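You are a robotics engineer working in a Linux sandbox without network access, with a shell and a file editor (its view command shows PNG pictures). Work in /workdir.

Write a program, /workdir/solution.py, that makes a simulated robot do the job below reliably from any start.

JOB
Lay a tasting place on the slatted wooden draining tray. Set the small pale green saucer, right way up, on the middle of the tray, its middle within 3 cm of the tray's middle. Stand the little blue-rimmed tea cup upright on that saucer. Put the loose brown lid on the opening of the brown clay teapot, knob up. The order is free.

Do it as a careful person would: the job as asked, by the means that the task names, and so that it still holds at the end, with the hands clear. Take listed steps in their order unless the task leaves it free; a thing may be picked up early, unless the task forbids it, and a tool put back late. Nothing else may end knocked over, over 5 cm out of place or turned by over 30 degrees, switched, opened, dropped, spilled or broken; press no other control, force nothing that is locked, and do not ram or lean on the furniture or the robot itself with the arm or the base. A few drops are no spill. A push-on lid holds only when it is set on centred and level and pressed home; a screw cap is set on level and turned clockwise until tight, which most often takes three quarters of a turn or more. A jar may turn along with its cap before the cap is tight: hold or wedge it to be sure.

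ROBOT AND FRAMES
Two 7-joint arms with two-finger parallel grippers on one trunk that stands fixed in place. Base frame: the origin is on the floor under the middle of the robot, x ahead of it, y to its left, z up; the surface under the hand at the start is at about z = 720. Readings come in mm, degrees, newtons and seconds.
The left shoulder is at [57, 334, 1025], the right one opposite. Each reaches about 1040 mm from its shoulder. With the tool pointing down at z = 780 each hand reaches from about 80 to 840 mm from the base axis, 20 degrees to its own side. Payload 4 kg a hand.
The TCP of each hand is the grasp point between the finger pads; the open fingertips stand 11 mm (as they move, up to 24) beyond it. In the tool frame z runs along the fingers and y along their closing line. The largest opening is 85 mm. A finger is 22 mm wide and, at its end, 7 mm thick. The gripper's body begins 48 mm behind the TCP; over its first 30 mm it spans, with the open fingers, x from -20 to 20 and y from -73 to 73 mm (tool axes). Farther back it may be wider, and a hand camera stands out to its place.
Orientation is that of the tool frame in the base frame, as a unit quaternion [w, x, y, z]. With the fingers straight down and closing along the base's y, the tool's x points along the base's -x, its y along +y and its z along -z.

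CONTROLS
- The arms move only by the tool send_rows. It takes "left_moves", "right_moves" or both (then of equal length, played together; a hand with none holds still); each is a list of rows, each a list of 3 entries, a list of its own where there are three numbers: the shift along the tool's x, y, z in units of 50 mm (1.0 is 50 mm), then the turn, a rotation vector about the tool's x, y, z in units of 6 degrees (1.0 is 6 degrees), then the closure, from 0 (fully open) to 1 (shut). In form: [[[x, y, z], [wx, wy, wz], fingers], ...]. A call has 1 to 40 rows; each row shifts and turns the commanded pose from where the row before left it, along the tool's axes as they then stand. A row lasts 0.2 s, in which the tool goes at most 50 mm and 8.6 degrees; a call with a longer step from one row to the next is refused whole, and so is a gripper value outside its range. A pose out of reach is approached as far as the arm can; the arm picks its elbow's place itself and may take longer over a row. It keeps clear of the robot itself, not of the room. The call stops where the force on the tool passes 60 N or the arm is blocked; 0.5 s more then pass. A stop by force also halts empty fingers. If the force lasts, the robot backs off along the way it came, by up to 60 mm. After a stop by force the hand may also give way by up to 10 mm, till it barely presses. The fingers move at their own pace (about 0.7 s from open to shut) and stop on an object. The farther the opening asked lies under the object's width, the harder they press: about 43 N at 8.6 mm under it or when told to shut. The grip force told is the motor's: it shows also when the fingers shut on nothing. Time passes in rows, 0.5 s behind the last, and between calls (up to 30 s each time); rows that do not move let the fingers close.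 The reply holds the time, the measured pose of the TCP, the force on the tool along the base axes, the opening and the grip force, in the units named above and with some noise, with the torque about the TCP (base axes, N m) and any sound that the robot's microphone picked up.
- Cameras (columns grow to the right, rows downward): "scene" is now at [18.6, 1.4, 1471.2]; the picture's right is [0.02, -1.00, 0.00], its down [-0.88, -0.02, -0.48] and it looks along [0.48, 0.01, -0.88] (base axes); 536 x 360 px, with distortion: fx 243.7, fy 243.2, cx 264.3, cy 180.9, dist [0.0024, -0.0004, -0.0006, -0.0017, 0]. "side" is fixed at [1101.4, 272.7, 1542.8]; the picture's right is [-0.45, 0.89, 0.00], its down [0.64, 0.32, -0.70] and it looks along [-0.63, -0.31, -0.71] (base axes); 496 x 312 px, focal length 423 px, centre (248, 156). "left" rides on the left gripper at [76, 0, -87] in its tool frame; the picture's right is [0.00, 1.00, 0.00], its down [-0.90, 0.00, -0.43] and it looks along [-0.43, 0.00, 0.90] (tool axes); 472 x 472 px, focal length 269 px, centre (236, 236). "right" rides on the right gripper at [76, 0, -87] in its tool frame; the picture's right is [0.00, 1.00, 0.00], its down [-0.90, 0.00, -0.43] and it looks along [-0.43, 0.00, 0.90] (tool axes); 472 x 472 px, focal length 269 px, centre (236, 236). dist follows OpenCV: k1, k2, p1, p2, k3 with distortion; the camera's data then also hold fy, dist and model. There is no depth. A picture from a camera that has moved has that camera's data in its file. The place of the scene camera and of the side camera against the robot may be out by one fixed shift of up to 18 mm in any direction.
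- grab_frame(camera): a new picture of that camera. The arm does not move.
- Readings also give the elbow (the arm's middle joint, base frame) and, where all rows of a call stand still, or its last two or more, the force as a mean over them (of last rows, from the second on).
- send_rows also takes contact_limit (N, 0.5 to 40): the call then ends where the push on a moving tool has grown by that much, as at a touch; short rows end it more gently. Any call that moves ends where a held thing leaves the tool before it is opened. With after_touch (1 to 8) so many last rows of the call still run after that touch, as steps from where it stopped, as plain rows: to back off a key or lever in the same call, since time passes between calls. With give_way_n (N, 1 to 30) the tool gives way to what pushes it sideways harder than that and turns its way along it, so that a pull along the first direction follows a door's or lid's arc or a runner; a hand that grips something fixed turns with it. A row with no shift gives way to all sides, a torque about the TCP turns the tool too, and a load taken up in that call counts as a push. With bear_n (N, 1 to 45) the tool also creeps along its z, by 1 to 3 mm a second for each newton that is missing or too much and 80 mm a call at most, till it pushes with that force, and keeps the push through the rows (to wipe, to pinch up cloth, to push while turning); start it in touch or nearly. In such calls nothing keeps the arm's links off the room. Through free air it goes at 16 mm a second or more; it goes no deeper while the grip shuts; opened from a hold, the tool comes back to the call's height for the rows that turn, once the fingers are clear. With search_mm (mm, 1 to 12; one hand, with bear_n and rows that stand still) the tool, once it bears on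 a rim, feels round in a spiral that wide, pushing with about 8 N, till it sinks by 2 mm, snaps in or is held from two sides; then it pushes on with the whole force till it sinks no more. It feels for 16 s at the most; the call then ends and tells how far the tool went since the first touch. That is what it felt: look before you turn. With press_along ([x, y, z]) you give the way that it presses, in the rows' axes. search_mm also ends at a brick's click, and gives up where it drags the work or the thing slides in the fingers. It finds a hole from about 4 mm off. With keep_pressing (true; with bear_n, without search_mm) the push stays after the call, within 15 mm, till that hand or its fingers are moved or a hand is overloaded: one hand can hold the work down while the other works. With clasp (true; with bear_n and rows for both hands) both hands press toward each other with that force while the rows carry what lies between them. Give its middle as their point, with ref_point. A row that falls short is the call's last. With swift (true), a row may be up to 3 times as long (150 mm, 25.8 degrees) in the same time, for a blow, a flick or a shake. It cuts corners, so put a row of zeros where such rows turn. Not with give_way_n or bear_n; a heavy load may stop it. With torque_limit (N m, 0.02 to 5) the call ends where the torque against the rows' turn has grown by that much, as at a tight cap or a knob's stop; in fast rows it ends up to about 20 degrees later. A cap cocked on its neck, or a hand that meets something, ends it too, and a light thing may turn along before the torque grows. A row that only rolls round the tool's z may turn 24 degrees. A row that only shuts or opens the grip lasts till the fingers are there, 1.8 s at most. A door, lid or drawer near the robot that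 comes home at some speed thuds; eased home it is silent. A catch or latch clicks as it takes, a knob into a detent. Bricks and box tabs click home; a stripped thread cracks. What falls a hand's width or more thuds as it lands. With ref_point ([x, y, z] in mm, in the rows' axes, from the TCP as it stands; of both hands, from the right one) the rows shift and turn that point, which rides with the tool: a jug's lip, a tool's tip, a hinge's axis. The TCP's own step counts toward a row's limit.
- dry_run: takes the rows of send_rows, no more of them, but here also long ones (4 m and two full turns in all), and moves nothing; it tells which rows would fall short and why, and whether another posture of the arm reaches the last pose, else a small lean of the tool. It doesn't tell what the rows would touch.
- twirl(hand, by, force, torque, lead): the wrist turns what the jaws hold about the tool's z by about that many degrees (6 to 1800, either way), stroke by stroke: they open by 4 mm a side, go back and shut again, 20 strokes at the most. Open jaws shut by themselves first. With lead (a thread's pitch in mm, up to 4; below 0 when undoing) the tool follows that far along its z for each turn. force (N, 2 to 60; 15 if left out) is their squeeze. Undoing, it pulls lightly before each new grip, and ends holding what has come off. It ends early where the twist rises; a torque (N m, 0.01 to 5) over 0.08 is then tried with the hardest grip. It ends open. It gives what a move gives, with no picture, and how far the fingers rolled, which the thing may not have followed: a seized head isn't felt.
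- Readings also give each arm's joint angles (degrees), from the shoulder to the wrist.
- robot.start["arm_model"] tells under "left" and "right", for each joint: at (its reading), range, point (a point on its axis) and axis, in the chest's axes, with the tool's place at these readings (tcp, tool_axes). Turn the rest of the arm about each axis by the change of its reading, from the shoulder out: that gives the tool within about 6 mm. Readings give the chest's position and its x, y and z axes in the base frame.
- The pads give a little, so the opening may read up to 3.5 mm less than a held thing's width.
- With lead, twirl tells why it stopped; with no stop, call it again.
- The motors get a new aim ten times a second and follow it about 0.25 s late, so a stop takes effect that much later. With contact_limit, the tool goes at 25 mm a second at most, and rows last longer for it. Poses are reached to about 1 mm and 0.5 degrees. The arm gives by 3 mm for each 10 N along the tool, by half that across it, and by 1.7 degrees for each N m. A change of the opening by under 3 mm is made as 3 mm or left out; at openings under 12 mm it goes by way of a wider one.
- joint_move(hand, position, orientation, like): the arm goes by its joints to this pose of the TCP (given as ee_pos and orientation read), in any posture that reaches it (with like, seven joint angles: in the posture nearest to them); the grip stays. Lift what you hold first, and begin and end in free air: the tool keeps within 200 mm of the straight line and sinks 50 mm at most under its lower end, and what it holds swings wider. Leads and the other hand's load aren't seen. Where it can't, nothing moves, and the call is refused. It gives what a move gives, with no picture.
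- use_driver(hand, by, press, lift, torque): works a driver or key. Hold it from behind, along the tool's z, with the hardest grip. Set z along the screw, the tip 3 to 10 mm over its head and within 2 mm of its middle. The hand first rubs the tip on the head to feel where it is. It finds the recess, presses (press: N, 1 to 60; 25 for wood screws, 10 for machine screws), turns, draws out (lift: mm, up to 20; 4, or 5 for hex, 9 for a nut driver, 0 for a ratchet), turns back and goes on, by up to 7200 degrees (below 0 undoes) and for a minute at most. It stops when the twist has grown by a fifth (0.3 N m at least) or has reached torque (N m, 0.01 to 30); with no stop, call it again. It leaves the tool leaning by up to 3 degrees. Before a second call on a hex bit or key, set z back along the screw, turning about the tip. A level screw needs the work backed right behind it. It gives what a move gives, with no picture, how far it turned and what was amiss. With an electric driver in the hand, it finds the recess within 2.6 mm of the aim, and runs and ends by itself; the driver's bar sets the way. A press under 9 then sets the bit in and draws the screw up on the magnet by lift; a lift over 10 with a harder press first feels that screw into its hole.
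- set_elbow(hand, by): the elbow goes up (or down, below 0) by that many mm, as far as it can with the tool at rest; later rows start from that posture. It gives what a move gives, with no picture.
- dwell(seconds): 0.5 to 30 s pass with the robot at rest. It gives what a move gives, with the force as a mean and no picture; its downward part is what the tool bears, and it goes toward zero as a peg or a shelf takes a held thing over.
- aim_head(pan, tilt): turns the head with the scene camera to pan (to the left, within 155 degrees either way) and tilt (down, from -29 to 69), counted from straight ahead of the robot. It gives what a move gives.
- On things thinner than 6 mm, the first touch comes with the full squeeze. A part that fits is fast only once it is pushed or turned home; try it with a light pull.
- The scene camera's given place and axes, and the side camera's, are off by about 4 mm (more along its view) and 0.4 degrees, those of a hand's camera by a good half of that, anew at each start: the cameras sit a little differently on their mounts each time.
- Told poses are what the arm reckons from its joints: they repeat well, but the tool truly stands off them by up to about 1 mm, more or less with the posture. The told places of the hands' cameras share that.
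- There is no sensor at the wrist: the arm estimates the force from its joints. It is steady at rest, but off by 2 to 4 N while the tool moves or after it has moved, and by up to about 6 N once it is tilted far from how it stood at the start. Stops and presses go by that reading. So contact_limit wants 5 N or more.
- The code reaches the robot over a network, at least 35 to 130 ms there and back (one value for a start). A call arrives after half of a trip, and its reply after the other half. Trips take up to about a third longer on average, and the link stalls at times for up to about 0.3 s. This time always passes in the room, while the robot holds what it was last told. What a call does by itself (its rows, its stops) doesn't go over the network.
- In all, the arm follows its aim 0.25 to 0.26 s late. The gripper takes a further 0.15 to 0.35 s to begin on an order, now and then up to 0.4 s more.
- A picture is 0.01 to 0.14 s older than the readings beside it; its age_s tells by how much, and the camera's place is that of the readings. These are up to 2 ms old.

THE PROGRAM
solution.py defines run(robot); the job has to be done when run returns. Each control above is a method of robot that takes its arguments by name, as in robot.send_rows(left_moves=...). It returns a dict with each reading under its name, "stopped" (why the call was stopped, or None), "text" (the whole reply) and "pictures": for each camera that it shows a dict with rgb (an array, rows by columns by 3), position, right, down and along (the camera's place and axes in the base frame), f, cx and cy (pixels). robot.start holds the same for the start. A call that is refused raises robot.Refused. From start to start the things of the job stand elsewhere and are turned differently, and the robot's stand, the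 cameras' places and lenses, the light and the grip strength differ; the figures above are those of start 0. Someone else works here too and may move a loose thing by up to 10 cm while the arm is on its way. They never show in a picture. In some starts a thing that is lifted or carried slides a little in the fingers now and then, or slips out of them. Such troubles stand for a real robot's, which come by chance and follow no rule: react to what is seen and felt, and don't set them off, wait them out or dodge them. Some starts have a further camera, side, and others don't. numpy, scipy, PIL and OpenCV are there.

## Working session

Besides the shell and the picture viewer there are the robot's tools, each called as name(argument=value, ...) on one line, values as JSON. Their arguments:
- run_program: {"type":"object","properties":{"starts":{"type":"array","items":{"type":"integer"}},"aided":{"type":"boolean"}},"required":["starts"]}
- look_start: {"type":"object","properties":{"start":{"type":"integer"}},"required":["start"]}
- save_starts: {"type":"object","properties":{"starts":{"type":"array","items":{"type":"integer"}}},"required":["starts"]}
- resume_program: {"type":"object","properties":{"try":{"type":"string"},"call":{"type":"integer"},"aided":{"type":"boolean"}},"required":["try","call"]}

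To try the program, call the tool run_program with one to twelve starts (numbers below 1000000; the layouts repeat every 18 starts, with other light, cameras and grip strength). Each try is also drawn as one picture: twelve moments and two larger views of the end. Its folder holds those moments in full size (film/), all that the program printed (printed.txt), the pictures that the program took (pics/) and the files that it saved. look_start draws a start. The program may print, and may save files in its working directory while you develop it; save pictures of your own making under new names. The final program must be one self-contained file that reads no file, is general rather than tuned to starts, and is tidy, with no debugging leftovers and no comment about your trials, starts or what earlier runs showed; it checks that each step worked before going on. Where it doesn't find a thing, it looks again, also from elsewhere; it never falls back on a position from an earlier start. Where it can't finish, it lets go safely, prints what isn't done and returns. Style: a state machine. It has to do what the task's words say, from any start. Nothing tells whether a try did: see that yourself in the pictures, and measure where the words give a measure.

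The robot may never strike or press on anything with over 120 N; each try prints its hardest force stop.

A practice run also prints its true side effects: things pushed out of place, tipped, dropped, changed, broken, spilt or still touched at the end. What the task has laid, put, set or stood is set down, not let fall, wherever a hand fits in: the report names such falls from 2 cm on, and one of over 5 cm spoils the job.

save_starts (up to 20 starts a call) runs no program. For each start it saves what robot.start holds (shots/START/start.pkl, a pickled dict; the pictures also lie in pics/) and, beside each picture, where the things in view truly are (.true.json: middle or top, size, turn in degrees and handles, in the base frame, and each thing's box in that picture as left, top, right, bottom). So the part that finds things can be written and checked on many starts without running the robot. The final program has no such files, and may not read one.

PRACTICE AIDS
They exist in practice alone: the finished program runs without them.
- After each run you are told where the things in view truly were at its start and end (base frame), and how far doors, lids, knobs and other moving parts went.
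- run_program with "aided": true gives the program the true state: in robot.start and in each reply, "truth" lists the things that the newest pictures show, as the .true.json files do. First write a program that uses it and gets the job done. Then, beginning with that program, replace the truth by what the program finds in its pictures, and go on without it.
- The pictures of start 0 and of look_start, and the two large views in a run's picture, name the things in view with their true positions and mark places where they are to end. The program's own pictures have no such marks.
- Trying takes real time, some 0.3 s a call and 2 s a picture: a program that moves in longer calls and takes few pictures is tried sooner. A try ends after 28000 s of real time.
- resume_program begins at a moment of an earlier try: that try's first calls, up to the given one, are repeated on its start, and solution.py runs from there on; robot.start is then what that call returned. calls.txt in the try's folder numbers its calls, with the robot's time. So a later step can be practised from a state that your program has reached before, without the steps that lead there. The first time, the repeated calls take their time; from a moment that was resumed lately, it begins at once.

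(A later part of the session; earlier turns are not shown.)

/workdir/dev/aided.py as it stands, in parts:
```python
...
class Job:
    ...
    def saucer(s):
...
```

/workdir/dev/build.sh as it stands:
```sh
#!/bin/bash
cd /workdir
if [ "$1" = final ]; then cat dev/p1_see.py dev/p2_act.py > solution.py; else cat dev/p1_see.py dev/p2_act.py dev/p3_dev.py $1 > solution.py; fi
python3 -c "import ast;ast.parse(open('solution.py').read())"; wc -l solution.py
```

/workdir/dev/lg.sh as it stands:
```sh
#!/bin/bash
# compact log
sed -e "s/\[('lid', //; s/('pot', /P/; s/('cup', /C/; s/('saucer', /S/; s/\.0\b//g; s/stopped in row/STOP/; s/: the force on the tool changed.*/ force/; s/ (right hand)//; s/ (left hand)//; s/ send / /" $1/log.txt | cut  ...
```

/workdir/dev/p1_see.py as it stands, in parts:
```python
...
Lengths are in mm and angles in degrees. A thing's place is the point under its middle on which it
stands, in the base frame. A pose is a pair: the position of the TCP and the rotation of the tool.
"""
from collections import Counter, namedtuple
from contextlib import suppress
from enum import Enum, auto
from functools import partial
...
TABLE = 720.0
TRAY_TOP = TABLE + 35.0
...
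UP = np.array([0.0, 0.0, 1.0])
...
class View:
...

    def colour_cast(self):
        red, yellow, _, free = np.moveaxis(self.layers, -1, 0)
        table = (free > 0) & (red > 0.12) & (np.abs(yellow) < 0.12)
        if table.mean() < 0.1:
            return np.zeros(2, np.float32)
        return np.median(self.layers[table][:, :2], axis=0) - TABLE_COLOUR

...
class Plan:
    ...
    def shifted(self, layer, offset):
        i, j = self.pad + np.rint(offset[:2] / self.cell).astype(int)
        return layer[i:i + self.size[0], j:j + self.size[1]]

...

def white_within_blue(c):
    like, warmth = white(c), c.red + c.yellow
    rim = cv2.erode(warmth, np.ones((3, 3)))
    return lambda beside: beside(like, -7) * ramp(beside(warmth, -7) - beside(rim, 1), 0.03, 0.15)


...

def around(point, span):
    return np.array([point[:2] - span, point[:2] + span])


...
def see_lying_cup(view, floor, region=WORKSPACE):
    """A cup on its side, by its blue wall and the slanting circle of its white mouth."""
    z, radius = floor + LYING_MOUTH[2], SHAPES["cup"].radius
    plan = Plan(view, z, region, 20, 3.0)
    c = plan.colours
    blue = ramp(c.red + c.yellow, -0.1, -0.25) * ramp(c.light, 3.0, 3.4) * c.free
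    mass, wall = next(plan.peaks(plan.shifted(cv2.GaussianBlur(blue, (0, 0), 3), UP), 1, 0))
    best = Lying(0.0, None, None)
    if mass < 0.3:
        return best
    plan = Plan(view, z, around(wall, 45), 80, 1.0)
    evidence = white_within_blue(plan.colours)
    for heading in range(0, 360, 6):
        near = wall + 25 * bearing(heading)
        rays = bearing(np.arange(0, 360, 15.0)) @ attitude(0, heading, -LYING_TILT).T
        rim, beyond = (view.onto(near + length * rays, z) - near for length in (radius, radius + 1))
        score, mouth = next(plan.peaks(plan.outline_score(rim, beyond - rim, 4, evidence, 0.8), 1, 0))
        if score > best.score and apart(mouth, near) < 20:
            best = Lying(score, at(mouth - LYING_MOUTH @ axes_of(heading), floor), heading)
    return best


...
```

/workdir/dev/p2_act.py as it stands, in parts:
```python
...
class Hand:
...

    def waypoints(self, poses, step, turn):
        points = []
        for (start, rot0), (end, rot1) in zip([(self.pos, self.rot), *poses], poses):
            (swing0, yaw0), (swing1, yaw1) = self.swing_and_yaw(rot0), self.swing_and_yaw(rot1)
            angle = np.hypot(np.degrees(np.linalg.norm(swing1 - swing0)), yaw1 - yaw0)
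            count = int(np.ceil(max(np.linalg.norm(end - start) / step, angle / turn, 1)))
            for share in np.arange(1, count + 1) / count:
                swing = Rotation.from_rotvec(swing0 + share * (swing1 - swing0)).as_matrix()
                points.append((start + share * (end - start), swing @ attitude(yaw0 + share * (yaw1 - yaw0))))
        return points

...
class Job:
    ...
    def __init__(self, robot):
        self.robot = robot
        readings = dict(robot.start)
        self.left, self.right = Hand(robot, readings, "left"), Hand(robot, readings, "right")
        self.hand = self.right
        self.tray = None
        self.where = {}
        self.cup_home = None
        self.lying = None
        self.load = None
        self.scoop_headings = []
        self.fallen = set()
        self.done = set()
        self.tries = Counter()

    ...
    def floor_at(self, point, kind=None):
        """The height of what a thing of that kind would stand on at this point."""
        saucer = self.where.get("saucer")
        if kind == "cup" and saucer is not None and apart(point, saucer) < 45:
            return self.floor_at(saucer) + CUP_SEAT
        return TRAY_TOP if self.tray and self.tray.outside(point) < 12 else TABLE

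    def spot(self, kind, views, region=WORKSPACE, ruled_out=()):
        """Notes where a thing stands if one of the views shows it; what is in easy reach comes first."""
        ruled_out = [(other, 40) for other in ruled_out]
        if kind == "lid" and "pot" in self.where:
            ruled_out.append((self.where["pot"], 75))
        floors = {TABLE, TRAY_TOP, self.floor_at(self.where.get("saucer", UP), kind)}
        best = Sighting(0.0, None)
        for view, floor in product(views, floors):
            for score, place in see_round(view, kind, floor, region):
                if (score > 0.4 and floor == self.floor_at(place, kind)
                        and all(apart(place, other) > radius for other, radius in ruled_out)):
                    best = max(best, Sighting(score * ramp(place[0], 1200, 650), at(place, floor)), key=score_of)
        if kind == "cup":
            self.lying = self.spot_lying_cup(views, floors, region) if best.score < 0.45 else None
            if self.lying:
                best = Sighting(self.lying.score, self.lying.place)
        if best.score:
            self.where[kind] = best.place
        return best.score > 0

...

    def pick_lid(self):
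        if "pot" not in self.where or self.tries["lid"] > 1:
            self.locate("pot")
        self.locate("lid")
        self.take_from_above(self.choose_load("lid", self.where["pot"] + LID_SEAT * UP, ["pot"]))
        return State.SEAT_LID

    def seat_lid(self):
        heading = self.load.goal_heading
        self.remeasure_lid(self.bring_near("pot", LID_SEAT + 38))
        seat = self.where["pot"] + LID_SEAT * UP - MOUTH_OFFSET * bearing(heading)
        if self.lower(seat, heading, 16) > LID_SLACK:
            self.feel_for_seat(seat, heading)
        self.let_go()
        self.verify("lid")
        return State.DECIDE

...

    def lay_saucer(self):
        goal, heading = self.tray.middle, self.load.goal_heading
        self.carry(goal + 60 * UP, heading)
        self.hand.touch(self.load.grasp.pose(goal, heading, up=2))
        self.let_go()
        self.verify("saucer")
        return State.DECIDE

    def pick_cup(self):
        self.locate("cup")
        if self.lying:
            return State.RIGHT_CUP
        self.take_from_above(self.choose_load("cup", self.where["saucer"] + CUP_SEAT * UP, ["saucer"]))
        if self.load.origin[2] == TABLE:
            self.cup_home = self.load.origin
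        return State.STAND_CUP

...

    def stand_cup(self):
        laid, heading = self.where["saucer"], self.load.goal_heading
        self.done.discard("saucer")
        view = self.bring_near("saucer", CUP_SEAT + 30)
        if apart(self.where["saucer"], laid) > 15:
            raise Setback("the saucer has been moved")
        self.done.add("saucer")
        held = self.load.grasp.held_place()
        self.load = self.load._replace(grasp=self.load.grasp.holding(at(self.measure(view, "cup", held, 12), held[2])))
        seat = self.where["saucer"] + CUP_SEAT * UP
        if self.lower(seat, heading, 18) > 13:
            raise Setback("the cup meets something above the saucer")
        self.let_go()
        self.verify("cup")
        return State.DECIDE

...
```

```bash
cd /workdir && dev/lg.sh runs/028_start345 170 | grep -E "PIC|LOAD|DROP| right t" | sed -e "s/(\[471, -75, 740\], 0)), //; s/P(\[495, 321, 760\], 0)), //" | sed -n 6,52p | cut -c1-130
```

```text
  PIC 8 02_survey.pkl right C([471, -452, 741], 0)), S([449, -335, 726], 0))]
  9 right t26 [418.9, -470.6, 1039.8] F [1.7, 1.8, 0.2] w 85.3 n 8 
  PIC 11 03_survey.pkl left C([471, -452, 741], 0)), S([449, -335, 726], 0))]
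  13 right t37 [547.4, -224.7, 1033.4] F [0.2, 1.1, 0.6] w 85.3 n 9 
  PIC 14 04_pick_saucer.pkl right C([471, -452, 741], 0)), S([449, -335, 726], 0))]
  15 right t40 [438, -304.4, 909.6] F [0.2, 3.3, 0.1] w 85.3 n 12 
  PIC 16 05_pick_saucer.pkl right C([471, -452, 741], 0)), S([449, -335, 726], 0))]
  LOAD saucer right roll -90 tilt 50 hd -75 -21
  18 right t45 [431.8, -257, 818] F [0.5, 2.4, 0] w 19.5 n 15 
  19 right t46 [434.8, -266.1, 766.6] F [1.7, 2.4, -0.9] w 19.5 n 3 
  20 right t49 [434.5, -266, 747.9] F [-0.3, 3.3, 1.5] w 19.5 n 15 STOP 12 force
  21 right t50 [434.4, -266.9, 747.8] F [-1, 3.6, 0.8] w 19.5 n 1 
  PIC 22 06_pick_saucer.pkl right C([471, -452, 741], 0)), S([449, -335, 726], 0))]
  23 right t53 [441.8, -295.3, 748.3] F [-1.1, 3.1, -0.5] w 19.5 n 10 
  24 right t55 [441.9, -294.8, 748.8] F [-1, 2.7, 1.7] w 6 n 2 
  26 right t58 [463.3, -375.9, 835.4] F [-0.1, 1.9, -0.2] w 4.4 n 15 
  27 right t60 [463.6, -375.5, 835] F [-0.2, 2, 1.4] w 4.4 n 5 STOP 3 force
  28 right t61 [463.5, -375.4, 835] F [-0.1, 2.1, 0.9] w 14 n 2 
  29 right t62 [462, -375, 816.7] F [0.6, 2.1, 0.9] w 14 n 5 
  30 right t64 [461.7, -375.1, 816.5] F [1, 1.6, 0.1] w 10.4 n 2 
  31 right t67 [446.1, -309.4, 783.3] F [0.7, 1.8, -0.9] w 10.4 n 13 
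  32 right t70 [445.9, -309.5, 855.3] F [-0.3, 1.7, -1.7] w 10.4 n 8 
  33 right t71 [541.3, -261.6, 846.5] F [1, 3.1, -0.9] w 10.4 n 6 
DROP saucer [ 571.1 -298.1  782.3] outside -6
  34 right t73 [541.1, -261.5, 846.3] F [1.2, 3.1, 0.2] w 55.9 n 2 
  35 right t74 [526.4, -243.7, 866.8] F [1.3, 4.4, 0.4] w 55.9 n 1 
  36 right t76 [506.3, -220.1, 891.4] F [0.1, 0.7, 0.5] w 55.9 n 4 
  37 right t78 [540.5, -299, 945.1] F [0.9, 2.1, -0.2] w 85.3 n 10 
  PIC 38 07_pick_saucer.pkl right C([421, -474, 741], 0)), S([509, -288, 726], 0))]
  39 right t80 [479.9, -284.8, 908.7] F [1.6, 2.2, 0.3] w 85.3 n 4 
  PIC 40 08_pick_saucer.pkl right C([421, -474, 741], 0)), S([509, -288, 726], 0))]
  LOAD saucer right roll 180 tilt 0 hd 6 7
  42 right t84 [511.8, -286.4, 794.5] F [1, 0.5, 0] w 19.5 n 8 
  43 right t90 [512.5, -286.6, 756] F [1.8, 1.3, 2.2] w 19.5 n 25 STOP 23 force
  44 right t92 [464.4, -285.6, 755.8] F [4.3, 5, 6.8] w 19.5 n 9 
  45 right t93 [462.1, -285.5, 803] F [2.6, 2.2, 1] w 19.5 n 4 
  46 right t97 [447.3, -258.3, 909.1] F [2.1, 0.3, -0.3] w 85.3 n 15 
  PIC 47 09_pick_saucer.pkl right C([421, -474, 741], 0)), S([463, -287, 726], 0))]
  LOAD saucer right roll -90 tilt 50 hd -54 -36
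  49 right t103 [416.8, -221.8, 818.2] F [1.1, 2.7, -0.2] w 20.3 n 18 
  50 right t104 [423.7, -230, 767.4] F [0.3, 2.4, -0.4] w 20.3 n 3 
  51 right t107 [423.1, -229.1, 748] F [1.7, 2, 1.6] w 20 n 16 STOP 13 force
  52 right t108 [423, -229.9, 748.1] F [1.3, 2.4, 0.2] w 20 n 1 
  PIC 53 10_pick_saucer.pkl right C([421, -474, 741], 0)), S([463, -287, 726], 0))]
  54 right t111 [441.7, -254.3, 748.3] F [0, 2.3, -0.1] w 20.3 n 11 
  55 right t113 [442.1, -254.5, 749.4] F [1, 1.1, 1.1] w 6.5 n 2 
  57 right t116 [491.5, -321.6, 835.6] F [0.5, 0.4, 0.3] w 4.4 n 14 
```

```bash
cd /workdir && python3 - <<'E'
p='dev/p1_see.py'; s=open(p).read()
def rep(a,b):
    global s
    assert s.count(a)==1,(a,s.count(a))
    s=s.replace(a,b)
rep("plan.shifted(cv2.GaussianBlur(blue, (0, 0), 3), UP), 1, 0))","plan.shifted(cv2.GaussianBlur(blue, (0, 0), 3), np.zeros(2)), 1, 0))")
rep("def white_within_blue(c):\n","def white_within_blue(c):\n    \"\"\"What speaks for the cup's white inside meeting its blue rim.\"\"\"\n")
rep("def around(point, span):\n","def around(point, span):\n    \"\"\"A square region, given by its lowest and its highest corner.\"\"\"\n")
rep("    def colour_cast(self):\n","    def colour_cast(self):\n        \"\"\"How far this camera shifts the table's colour.\"\"\"\n")
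rep("""The TCP and""","""The TCP and""") if False else None
rep('''stands, in the base frame. A pose is a pair: the position of the TCP and the rotation of the tool.
"""''','''stands, in the base frame. A pose is a pair: the position of the TCP and the rotation of the tool.

Each of the three steps runs through DECIDE, a PICK state and a state that sets the thing down and
looks at the result. A failed check raises Setback, which leads through RECOVER to a new try.
"""''')
open(p,'w').write(s)
p='dev/p2_act.py'; s=open(p).read()
rep("""        floors = {TABLE, TRAY_TOP, self.floor_at(self.where.get("saucer", UP), kind)}
""","""        floors = {TABLE, TRAY_TOP}
        if "saucer" in self.where:
            floors.add(self.floor_at(self.where["saucer"], kind))
""")
rep("""        self.tray = None
        self.where = {}
        self.cup_home = None
        self.lying = None
        self.load = None
        self.scoop_headings = []
        self.fallen = set()
        self.done = set()
""","""        self.tray = None
        self.where = {}           # the place at which each thing was last seen or left
        self.cup_home = None      # where on the table the cup was taken from
        self.lying = None         # the cup, if it was last seen on its side
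        self.load = None          # what the working hand holds
        self.scoop_headings = []  # from where the saucer has been tried
        self.fallen = set()
        self.done = set()
""")
for name,doc in {
 'survey':"Looks over the table for the tray and the things of the job.",
 'decide':"Goes on with the first step that is open, can be done and has tries left.",
 'pick_lid':"Takes the lid by its knob.",
 'seat_lid':"Lowers the lid into the pot's opening, and lets go only once it has sunk in.",
 'pick_saucer':"Feels for the ground beside the saucer, slides one finger under its rim and pinches it.",
 'lay_saucer':"Lays the saucer down on the middle of the tray.",
 'pick_cup':"Takes the cup across its rim.",
 'stand_cup':"Stands the cup on the middle of the saucer.",
 'review':"Looks once more at all that counts as done.",
 'finish':"Takes both hands clear.",
}.items():
    rep(f"    def {name}(self):\n",f"    def {name}(self):\n        \"\"\"{doc}\"\"\"\n")
rep("    def waypoints(self, poses, step, turn):\n","    def waypoints(self, poses, step, turn):\n        \"\"\"The way through the poses, in pieces of at most that step and turn.\"\"\"\n")
open(p,'w').write(s)
E
dev/build.sh final; awk 'length>120{print FILENAME": "FNR": "length}' solution.py; grep -n -i -E "open\(|pickle|truth|debug|todo|start [0-9]|import " solution.py; sed -n '/# ---- the states/,/def pick_saucer/p' solution.py
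```

```text
1176 solution.py
9:from collections import Counter, namedtuple
10:from contextlib import suppress
11:from enum import Enum, auto
12:from functools import partial
13:from itertools import product
14:from operator import attrgetter
16:import cv2
17:import numpy as np
18:from scipy.ndimage import gaussian_filter, minimum_filter1d
19:from scipy.spatial.transform import Rotation
    # ---- the states

    def survey(self):
        """Looks over the table for the tray and the things of the job."""
        for hand in (self.left, self.right):
            hand.unwind()
        self.search(["pot", "lid", "saucer", "cup"])
        return State.DECIDE

    def decide(self):
        """Goes on with the first step that is open, can be done and has tries left."""
        for kind, step in STEPS.items():
            if kind in self.done or self.tries[kind] >= MOST_TRIES or (kind == "cup" and "saucer" not in self.done):
                continue
            self.tries[kind] += 1
            return step.first_state
        return State.REVIEW

    def pick_lid(self):
        """Takes the lid by its knob."""
        if "pot" not in self.where or self.tries["lid"] > 1:
            self.locate("pot")
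        self.locate("lid")
        self.take_from_above(self.choose_load("lid", self.where["pot"] + LID_SEAT * UP, ["pot"]))
        return State.SEAT_LID

    def seat_lid(self):
        """Lowers the lid into the pot's opening, and lets go only once it has sunk in."""
        heading = self.load.goal_heading
        self.remeasure_lid(self.bring_near("pot", LID_SEAT + 38))
        seat = self.where["pot"] + LID_SEAT * UP - MOUTH_OFFSET * bearing(heading)
        if self.lower(seat, heading, 16) > LID_SLACK:
            self.feel_for_seat(seat, heading)
        self.let_go()
        self.verify("lid")
        return State.DECIDE

    def remeasure_lid(self, view):
        """Takes in how the closing fingers have moved the lid sideways."""
        grasp, rise = self.load.grasp, SHAPES["lid"].height * UP
        middle, share = trace(view, "lid", grasp.held_place() + rise)
        if share < 0.25:
            raise Setback("the lid hangs askew")
        sideways = grasp.holding(middle - rise).tcp[1]
        self.load = self.load._replace(grasp=grasp._replace(tcp=np.array([grasp.tcp[0], sideways, grasp.tcp[2]])))

    def feel_for_seat(self, seat, heading):
        """Feels how high the lid rests on the rim, then taps round, downhill, till it sinks by its plug's depth."""
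        for turn in (0, 30, 0):
            seated = self.lower(seat + 11 * bearing(heading + 90), heading, 20) - LID_PLUG
            spots, gaps = [seat, *(seat + 2.3 * bearing(turn + np.arange(0, 360, 60.0)))], []
            for spot in spots:
                gaps.append(self.lower(spot, heading, seated + LID_PLUG + 5))
                if gaps[-1] < seated + LID_SLACK:
                    return
            seat = spots[np.argmin(gaps)]
        raise Setback("the lid does not sink into the opening")

    def pick_saucer(self):
```

run_program(starts=[5004,5005,5006,5007,5008,5009,5010,5011,5012,5013,5014,5015])

```text
start 5004: the program ran to its end; ended at 166 s after 84 calls; force stops 0; side effects: none; picture: runs/029_start5004/film.png
truly, at the start (base frame, mm): saucer middle [523.0, -409.0, 726.0], turned 74.0 degrees; slatted tea tray top top [772.0, -100.0, 755.0], turned -90.0 degrees; tea cup middle [529.0, 114.0, 741.0], turned 127.0 degrees; teapot lid middle [416.0, 117.0, 740.0], turned -5.0 degrees; clay teapot middle [547.0, 313.0, 760.0], turned 115.0 degrees; slatted tea tray middle [772.0, -100.0, 737.0], turned -90.0 degrees
truly, at the end (base frame, mm): saucer middle [761.0, -90.0, 761.0], turned 138.0 degrees; slatted tea tray top top [772.0, -100.0, 755.0], turned -90.0 degrees; tea cup middle [761.0, -90.0, 788.0], turned 102.0 degrees; teapot lid middle [546.0, 315.0, 809.0], turned 23.0 degrees; clay teapot middle [547.0, 313.0, 760.0], turned 115.0 degrees; tea cloth middle [562.0, -621.0, 723.0], its own corners [[414.0, -500.0, 723.0], [438.0, -759.0, 724.0], [700.0, -738.0, 724.0], [676.0, -480.0, 726.0]], 100% lying open

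start 5005: the program ran to its end; ended at 166 s after 83 calls; force stops 0; side effects: none; picture: runs/029_start5005/film.png
truly, at the start (base frame, mm): saucer middle [414.0, -250.0, 726.0], turned -51.0 degrees; slatted tea tray top top [639.0, -50.0, 755.0], turned -90.0 degrees; tea cup middle [419.0, -85.0, 741.0], turned 68.0 degrees; teapot lid middle [417.0, 54.0, 740.0], turned 4.0 degrees; clay teapot middle [427.0, 332.0, 760.0], turned 90.0 degrees; slatted tea tray middle [639.0, -50.0, 737.0], turned -90.0 degrees; leaf dish middle [719.0, 320.0, 738.0], turned -90.0 degrees; tea cloth middle [562.0, -571.0, 723.0], its own corners [[414.0, -450.0, 723.0], [438.0, -709.0, 724.0], [700.0, -688.0, 724.0], [676.0, -430.0, 726.0]], 100% lying open; slop bowl middle [840.0, -450.0, 760.0], turned -90.0 degrees
truly, at the end (base frame, mm): saucer middle [635.0, -50.0, 761.0], turned -79.0 degrees; slatted tea tray top top [639.0, -50.0, 755.0], turned -90.0 degrees; tea cup middle [635.0, -50.0, 788.0], turned 82.0 degrees; teapot lid middle [427.0, 335.0, 809.0], turned 42.0 degrees; clay teapot middle [427.0, 332.0, 760.0], turned 90.0 degrees; tea cloth middle [562.0, -571.0, 723.0], its own corners [[414.0, -450.0, 723.0], [438.0, -709.0, 724.0], [700.0, -688.0, 724.0], [676.0, -430.0, 726.0]], 100% lying open

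start 5006: the program ran to its end; ended at 227 s after 119 calls; force stops 0; side effects: none; picture: runs/029_start5006/film.png
truly, at the start (base frame, mm): saucer middle [578.0, -127.0, 726.0], turned 7.0 degrees; slatted tea tray top top [826.0, -50.0, 755.0], turned -90.0 degrees; tea cup middle [496.0, 95.0, 741.0], turned -144.0 degrees; teapot lid middle [602.0, 102.0, 740.0], turned -10.0 degrees; clay teapot middle [485.0, 355.0, 760.0], turned 159.0 degrees; slatted tea tray middle [826.0, -50.0, 737.0], turned -90.0 degrees
truly, at the end (base frame, mm): saucer middle [820.0, -49.0, 761.0], turned 48.0 degrees; slatted tea tray top top [826.0, -50.0, 755.0], turned -90.0 degrees; tea cup middle [820.0, -49.0, 788.0], turned -179.0 degrees; teapot lid middle [481.0, 356.0, 809.0], turned 24.0 degrees; clay teapot middle [485.0, 355.0, 760.0], turned 159.0 degrees; tea cloth middle [612.0, -571.0, 723.0], its own corners [[464.0, -450.0, 723.0], [488.0, -709.0, 724.0], [750.0, -689.0, 724.0], [726.0, -430.0, 726.0]], 100% lying open
SEAT_LID: stopped in row 11 (left hand): the held thing left the tool; the commanded pose is now the measured one
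STAND_CUP: stopped in row 5 (right hand): the held thing left the tool; the commanded pose is now the measured one

start 5007: the program ran to its end; ended at 208 s after 111 calls; force stops 0; side effects: none; picture: runs/029_start5007/film.png
truly, at the start (base frame, mm): saucer middle [449.0, -335.0, 726.0], turned 99.0 degrees; slatted tea tray top top [700.0, -231.0, 755.0], turned -90.0 degrees; tea cup middle [471.0, -452.0, 741.0], turned 96.0 degrees; teapot lid middle [471.0, -75.0, 740.0], turned 10.0 degrees; clay teapot middle [495.0, 321.0, 760.0], turned -94.0 degrees; leaf dish middle [780.0, 139.0, 738.0], turned -90.0 degrees; slatted tea tray middle [700.0, -231.0, 737.0], turned -90.0 degrees; tea cloth middle [562.0, -671.0, 723.0], its own corners [[414.0, -550.0, 723.0], [438.0, -809.0, 724.0], [700.0, -789.0, 724.0], [676.0, -530.0, 726.0]], 100% lying open
truly, at the end (base frame, mm): saucer middle [698.0, -227.0, 761.0], turned 134.0 degrees; slatted tea tray top top [700.0, -231.0, 755.0], turned -90.0 degrees; tea cup middle [700.0, -226.0, 788.0], turned 53.0 degrees; teapot lid middle [495.0, 317.0, 809.0], turned 47.0 degrees; clay teapot middle [495.0, 321.0, 760.0], turned -94.0 degrees; tea cloth middle [562.0, -671.0, 723.0], its own corners [[414.0, -550.0, 723.0], [438.0, -809.0, 724.0], [700.0, -789.0, 724.0], [676.0, -530.0, 726.0]], 100% lying open
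PICK_SAUCER: stopped in row 15 (right hand): the held thing left the tool; the commanded pose is now the measured one
PICK_SAUCER: the saucer is not where it was

start 5008: the program ran to its end; ended at 179 s after 87 calls; force stops 0; side effects: none; picture: runs/029_start5008/film.png
truly, at the start (base frame, mm): saucer middle [638.0, -403.0, 726.0], turned 28.0 degrees; slatted tea tray top top [746.0, -100.0, 755.0], turned -90.0 degrees; tea cup middle [406.0, -122.0, 741.0], turned -158.0 degrees; teapot lid middle [429.0, 46.0, 740.0], turned 83.0 degrees; clay teapot middle [608.0, 341.0, 760.0], turned -139.0 degrees; slatted tea tray middle [746.0, -100.0, 737.0], turned -90.0 degrees; tea cloth middle [562.0, -621.0, 723.0], its own corners [[414.0, -500.0, 723.0], [438.0, -759.0, 724.0], [700.0, -738.0, 724.0], [676.0, -480.0, 726.0]], 100% lying open
truly, at the end (base frame, mm): saucer middle [740.0, -99.0, 761.0], turned 25.0 degrees; slatted tea tray top top [746.0, -100.0, 755.0], turned -90.0 degrees; tea cup middle [741.0, -98.0, 788.0], turned -141.0 degrees; teapot lid middle [605.0, 339.0, 809.0], turned 123.0 degrees; clay teapot middle [608.0, 341.0, 760.0], turned -139.0 degrees; tea cloth middle [562.0, -621.0, 723.0], its own corners [[414.0, -500.0, 723.0], [438.0, -759.0, 724.0], [700.0, -738.0, 724.0], [676.0, -480.0, 726.0]], 100% lying open

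start 5009: the program ran to its end; ended at 161 s after 84 calls; force stops 0; side effects: none; picture: runs/029_start5009/film.png
truly, at the start (base frame, mm): saucer middle [412.0, -270.0, 726.0], turned 61.0 degrees; slatted tea tray top top [700.0, 6.0, 755.0], turned -90.0 degrees; tea cup middle [509.0, -49.0, 741.0], turned -172.0 degrees; teapot lid middle [490.0, 217.0, 740.0], turned -26.0 degrees; clay teapot middle [441.0, 396.0, 760.0], turned 152.0 degrees; slatted tea tray middle [700.0, 6.0, 737.0], turned -90.0 degrees; leaf dish middle [780.0, 376.0, 738.0], turned -90.0 degrees
truly, at the end (base frame, mm): saucer middle [693.0, 5.0, 761.0], turned 132.0 degrees; slatted tea tray top top [700.0, 6.0, 755.0], turned -90.0 degrees; tea cup middle [694.0, 5.0, 788.0], turned -145.0 degrees; teapot lid middle [438.0, 397.0, 809.0], turned -2.0 degrees; clay teapot middle [441.0, 396.0, 760.0], turned 152.0 degrees; tea cloth middle [562.0, -571.0, 723.0], its own corners [[414.0, -450.0, 723.0], [438.0, -709.0, 724.0], [700.0, -689.0, 724.0], [676.0, -430.0, 726.0]], 100% lying open

start 5010: the program ran to its end; ended at 221 s after 101 calls; force stops 0; side effects: none; picture: runs/029_start5010/film.png
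truly, at the start (base frame, mm): saucer middle [494.0, -316.0, 726.0], turned -24.0 degrees; slatted tea tray top top [787.0, -50.0, 755.0], turned -90.0 degrees; tea cup middle [487.0, -86.0, 741.0], turned -34.0 degrees; teapot lid middle [487.0, 271.0, 740.0], turned -95.0 degrees; clay teapot middle [729.0, 421.0, 760.0], turned -88.0 degrees; slatted tea tray middle [787.0, -50.0, 737.0], turned -90.0 degrees
truly, at the end (base frame, mm): saucer middle [783.0, -51.0, 761.0], turned -78.0 degrees; slatted tea tray top top [787.0, -50.0, 755.0], turned -90.0 degrees; tea cup middle [783.0, -51.0, 788.0], turned -18.0 degrees; teapot lid middle [729.0, 418.0, 809.0], turned -80.0 degrees; clay teapot middle [729.0, 421.0, 760.0], turned -88.0 degrees; tea cloth middle [612.0, -571.0, 723.0], its own corners [[464.0, -450.0, 723.0], [488.0, -709.0, 724.0], [750.0, -689.0, 724.0], [726.0, -430.0, 726.0]], 100% lying open

start 5011: the program ran to its end; ended at 173 s after 86 calls; force stops 0; side effects: none; picture: runs/029_start5011/film.png
truly, at the start (base frame, mm): saucer middle [447.0, -379.0, 726.0], turned -84.0 degrees; slatted tea tray top top [742.0, -150.0, 755.0], turned -90.0 degrees; tea cup middle [446.0, -55.0, 741.0], turned 113.0 degrees; teapot lid middle [416.0, 184.0, 740.0], turned 148.0 degrees; clay teapot middle [583.0, 278.0, 760.0], turned -59.0 degrees; slatted tea tray middle [742.0, -150.0, 737.0], turned -90.0 degrees; leaf dish middle [822.0, 220.0, 738.0], turned -90.0 degrees
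truly, at the end (base frame, mm): saucer middle [734.0, -148.0, 761.0], turned -9.0 degrees; slatted tea tray top top [742.0, -150.0, 755.0], turned -90.0 degrees; tea cup middle [734.0, -149.0, 788.0], turned 93.0 degrees; teapot lid middle [584.0, 275.0, 809.0], turned 164.0 degrees; clay teapot middle [583.0, 278.0, 760.0], turned -59.0 degrees; tea cloth middle [562.0, -671.0, 723.0], its own corners [[414.0, -550.0, 723.0], [438.0, -809.0, 724.0], [700.0, -788.0, 724.0], [676.0, -530.0, 726.0]], 100% lying open

start 5012: the program ran to its end; ended at 161 s after 82 calls; force stops 0; side effects: none; picture: runs/029_start5012/film.png
truly, at the start (base frame, mm): saucer middle [450.0, -294.0, 726.0], turned -42.0 degrees; slatted tea tray top top [739.0, -100.0, 755.0], turned -90.0 degrees; tea cup middle [496.0, 101.0, 741.0], turned -12.0 degrees; teapot lid middle [512.0, 6.0, 740.0], turned 86.0 degrees; clay teapot middle [461.0, 268.0, 760.0], turned -136.0 degrees; slatted tea tray middle [739.0, -100.0, 737.0], turned -90.0 degrees; leaf dish middle [819.0, 270.0, 738.0], turned -90.0 degrees
truly, at the end (base frame, mm): saucer middle [737.0, -103.0, 761.0], turned -82.0 degrees; slatted tea tray top top [739.0, -100.0, 755.0], turned -90.0 degrees; tea cup middle [736.0, -103.0, 788.0], turned -52.0 degrees; teapot lid middle [459.0, 267.0, 809.0], turned 113.0 degrees; clay teapot middle [461.0, 268.0, 760.0], turned -136.0 degrees; tea cloth middle [562.0, -621.0, 723.0], its own corners [[414.0, -500.0, 723.0], [438.0, -759.0, 724.0], [700.0, -739.0, 724.0], [676.0, -480.0, 726.0]], 100% lying open

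start 5013: the program ran to its end; ended at 174 s after 86 calls; force stops 0; side effects: none; picture: runs/029_start5013/film.png
truly, at the start (base frame, mm): saucer middle [487.0, -222.0, 726.0], turned -171.0 degrees; slatted tea tray top top [759.0, -50.0, 755.0], turned -90.0 degrees; tea cup middle [474.0, -25.0, 741.0], turned -156.0 degrees; teapot lid middle [389.0, 182.0, 740.0], turned 163.0 degrees; clay teapot middle [561.0, 444.0, 760.0], turned 16.0 degrees; slatted tea tray middle [759.0, -50.0, 737.0], turned -90.0 degrees
truly, at the end (base frame, mm): saucer middle [753.0, -55.0, 761.0], turned 121.0 degrees; slatted tea tray top top [759.0, -50.0, 755.0], turned -90.0 degrees; tea cup middle [755.0, -55.0, 788.0], turned -136.0 degrees; teapot lid middle [563.0, 445.0, 809.0], turned -160.0 degrees; clay teapot middle [561.0, 444.0, 760.0], turned 16.0 degrees; tea cloth middle [562.0, -571.0, 723.0], its own corners [[414.0, -450.0, 723.0], [438.0, -709.0, 724.0], [700.0, -689.0, 724.0], [676.0, -430.0, 726.0]], 100% lying open

start 5014: the program ran to its end; ended at 184 s after 87 calls; force stops 0; side effects: none; picture: runs/029_start5014/film.png
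truly, at the start (base frame, mm): saucer middle [488.0, -379.0, 726.0], turned -7.0 degrees; slatted tea tray top top [754.0, -100.0, 755.0], turned -90.0 degrees; tea cup middle [400.0, 106.0, 741.0], turned -30.0 degrees; teapot lid middle [552.0, -99.0, 740.0], turned -148.0 degrees; clay teapot middle [461.0, 282.0, 760.0], turned 104.0 degrees; slatted tea tray middle [754.0, -100.0, 737.0], turned -90.0 degrees; leaf dish middle [834.0, 270.0, 738.0], turned -90.0 degrees
truly, at the end (base frame, mm): saucer middle [749.0, -110.0, 761.0], turned 99.0 degrees; slatted tea tray top top [754.0, -100.0, 755.0], turned -90.0 degrees; tea cup middle [750.0, -110.0, 788.0], turned -64.0 degrees; teapot lid middle [460.0, 286.0, 809.0], turned -113.0 degrees; clay teapot middle [461.0, 282.0, 760.0], turned 104.0 degrees; tea cloth middle [562.0, -621.0, 723.0], its own corners [[414.0, -500.0, 723.0], [438.0, -759.0, 724.0], [700.0, -738.0, 724.0], [676.0, -480.0, 726.0]], 100% lying open

start 5015: the program ran to its end; ended at 175 s after 94 calls; force stops 0; side effects: none; picture: runs/029_start5015/film.png
truly, at the start (base frame, mm): saucer middle [405.0, -198.0, 726.0], turned -70.0 degrees; slatted tea tray top top [700.0, -29.0, 755.0], turned -90.0 degrees; tea cup middle [384.0, 3.0, 741.0], turned 76.0 degrees; teapot lid middle [483.0, 164.0, 740.0], turned -52.0 degrees; clay teapot middle [568.0, 400.0, 760.0], turned -166.0 degrees; slatted tea tray middle [700.0, -29.0, 737.0], turned -90.0 degrees; leaf dish middle [780.0, 341.0, 738.0], turned -90.0 degrees
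truly, at the end (base frame, mm): saucer middle [699.0, -25.0, 761.0], turned -2.0 degrees; slatted tea tray top top [700.0, -29.0, 755.0], turned -90.0 degrees; tea cup middle [699.0, -25.0, 788.0], turned 32.0 degrees; teapot lid middle [565.0, 398.0, 809.0], turned -35.0 degrees; clay teapot middle [568.0, 400.0, 760.0], turned -166.0 degrees; tea cloth middle [562.0, -621.0, 723.0], its own corners [[414.0, -500.0, 723.0], [438.0, -759.0, 724.0], [700.0, -739.0, 724.0], [676.0, -480.0, 726.0]], 100% lying open
PICK_LID: the lid is not where it was
```

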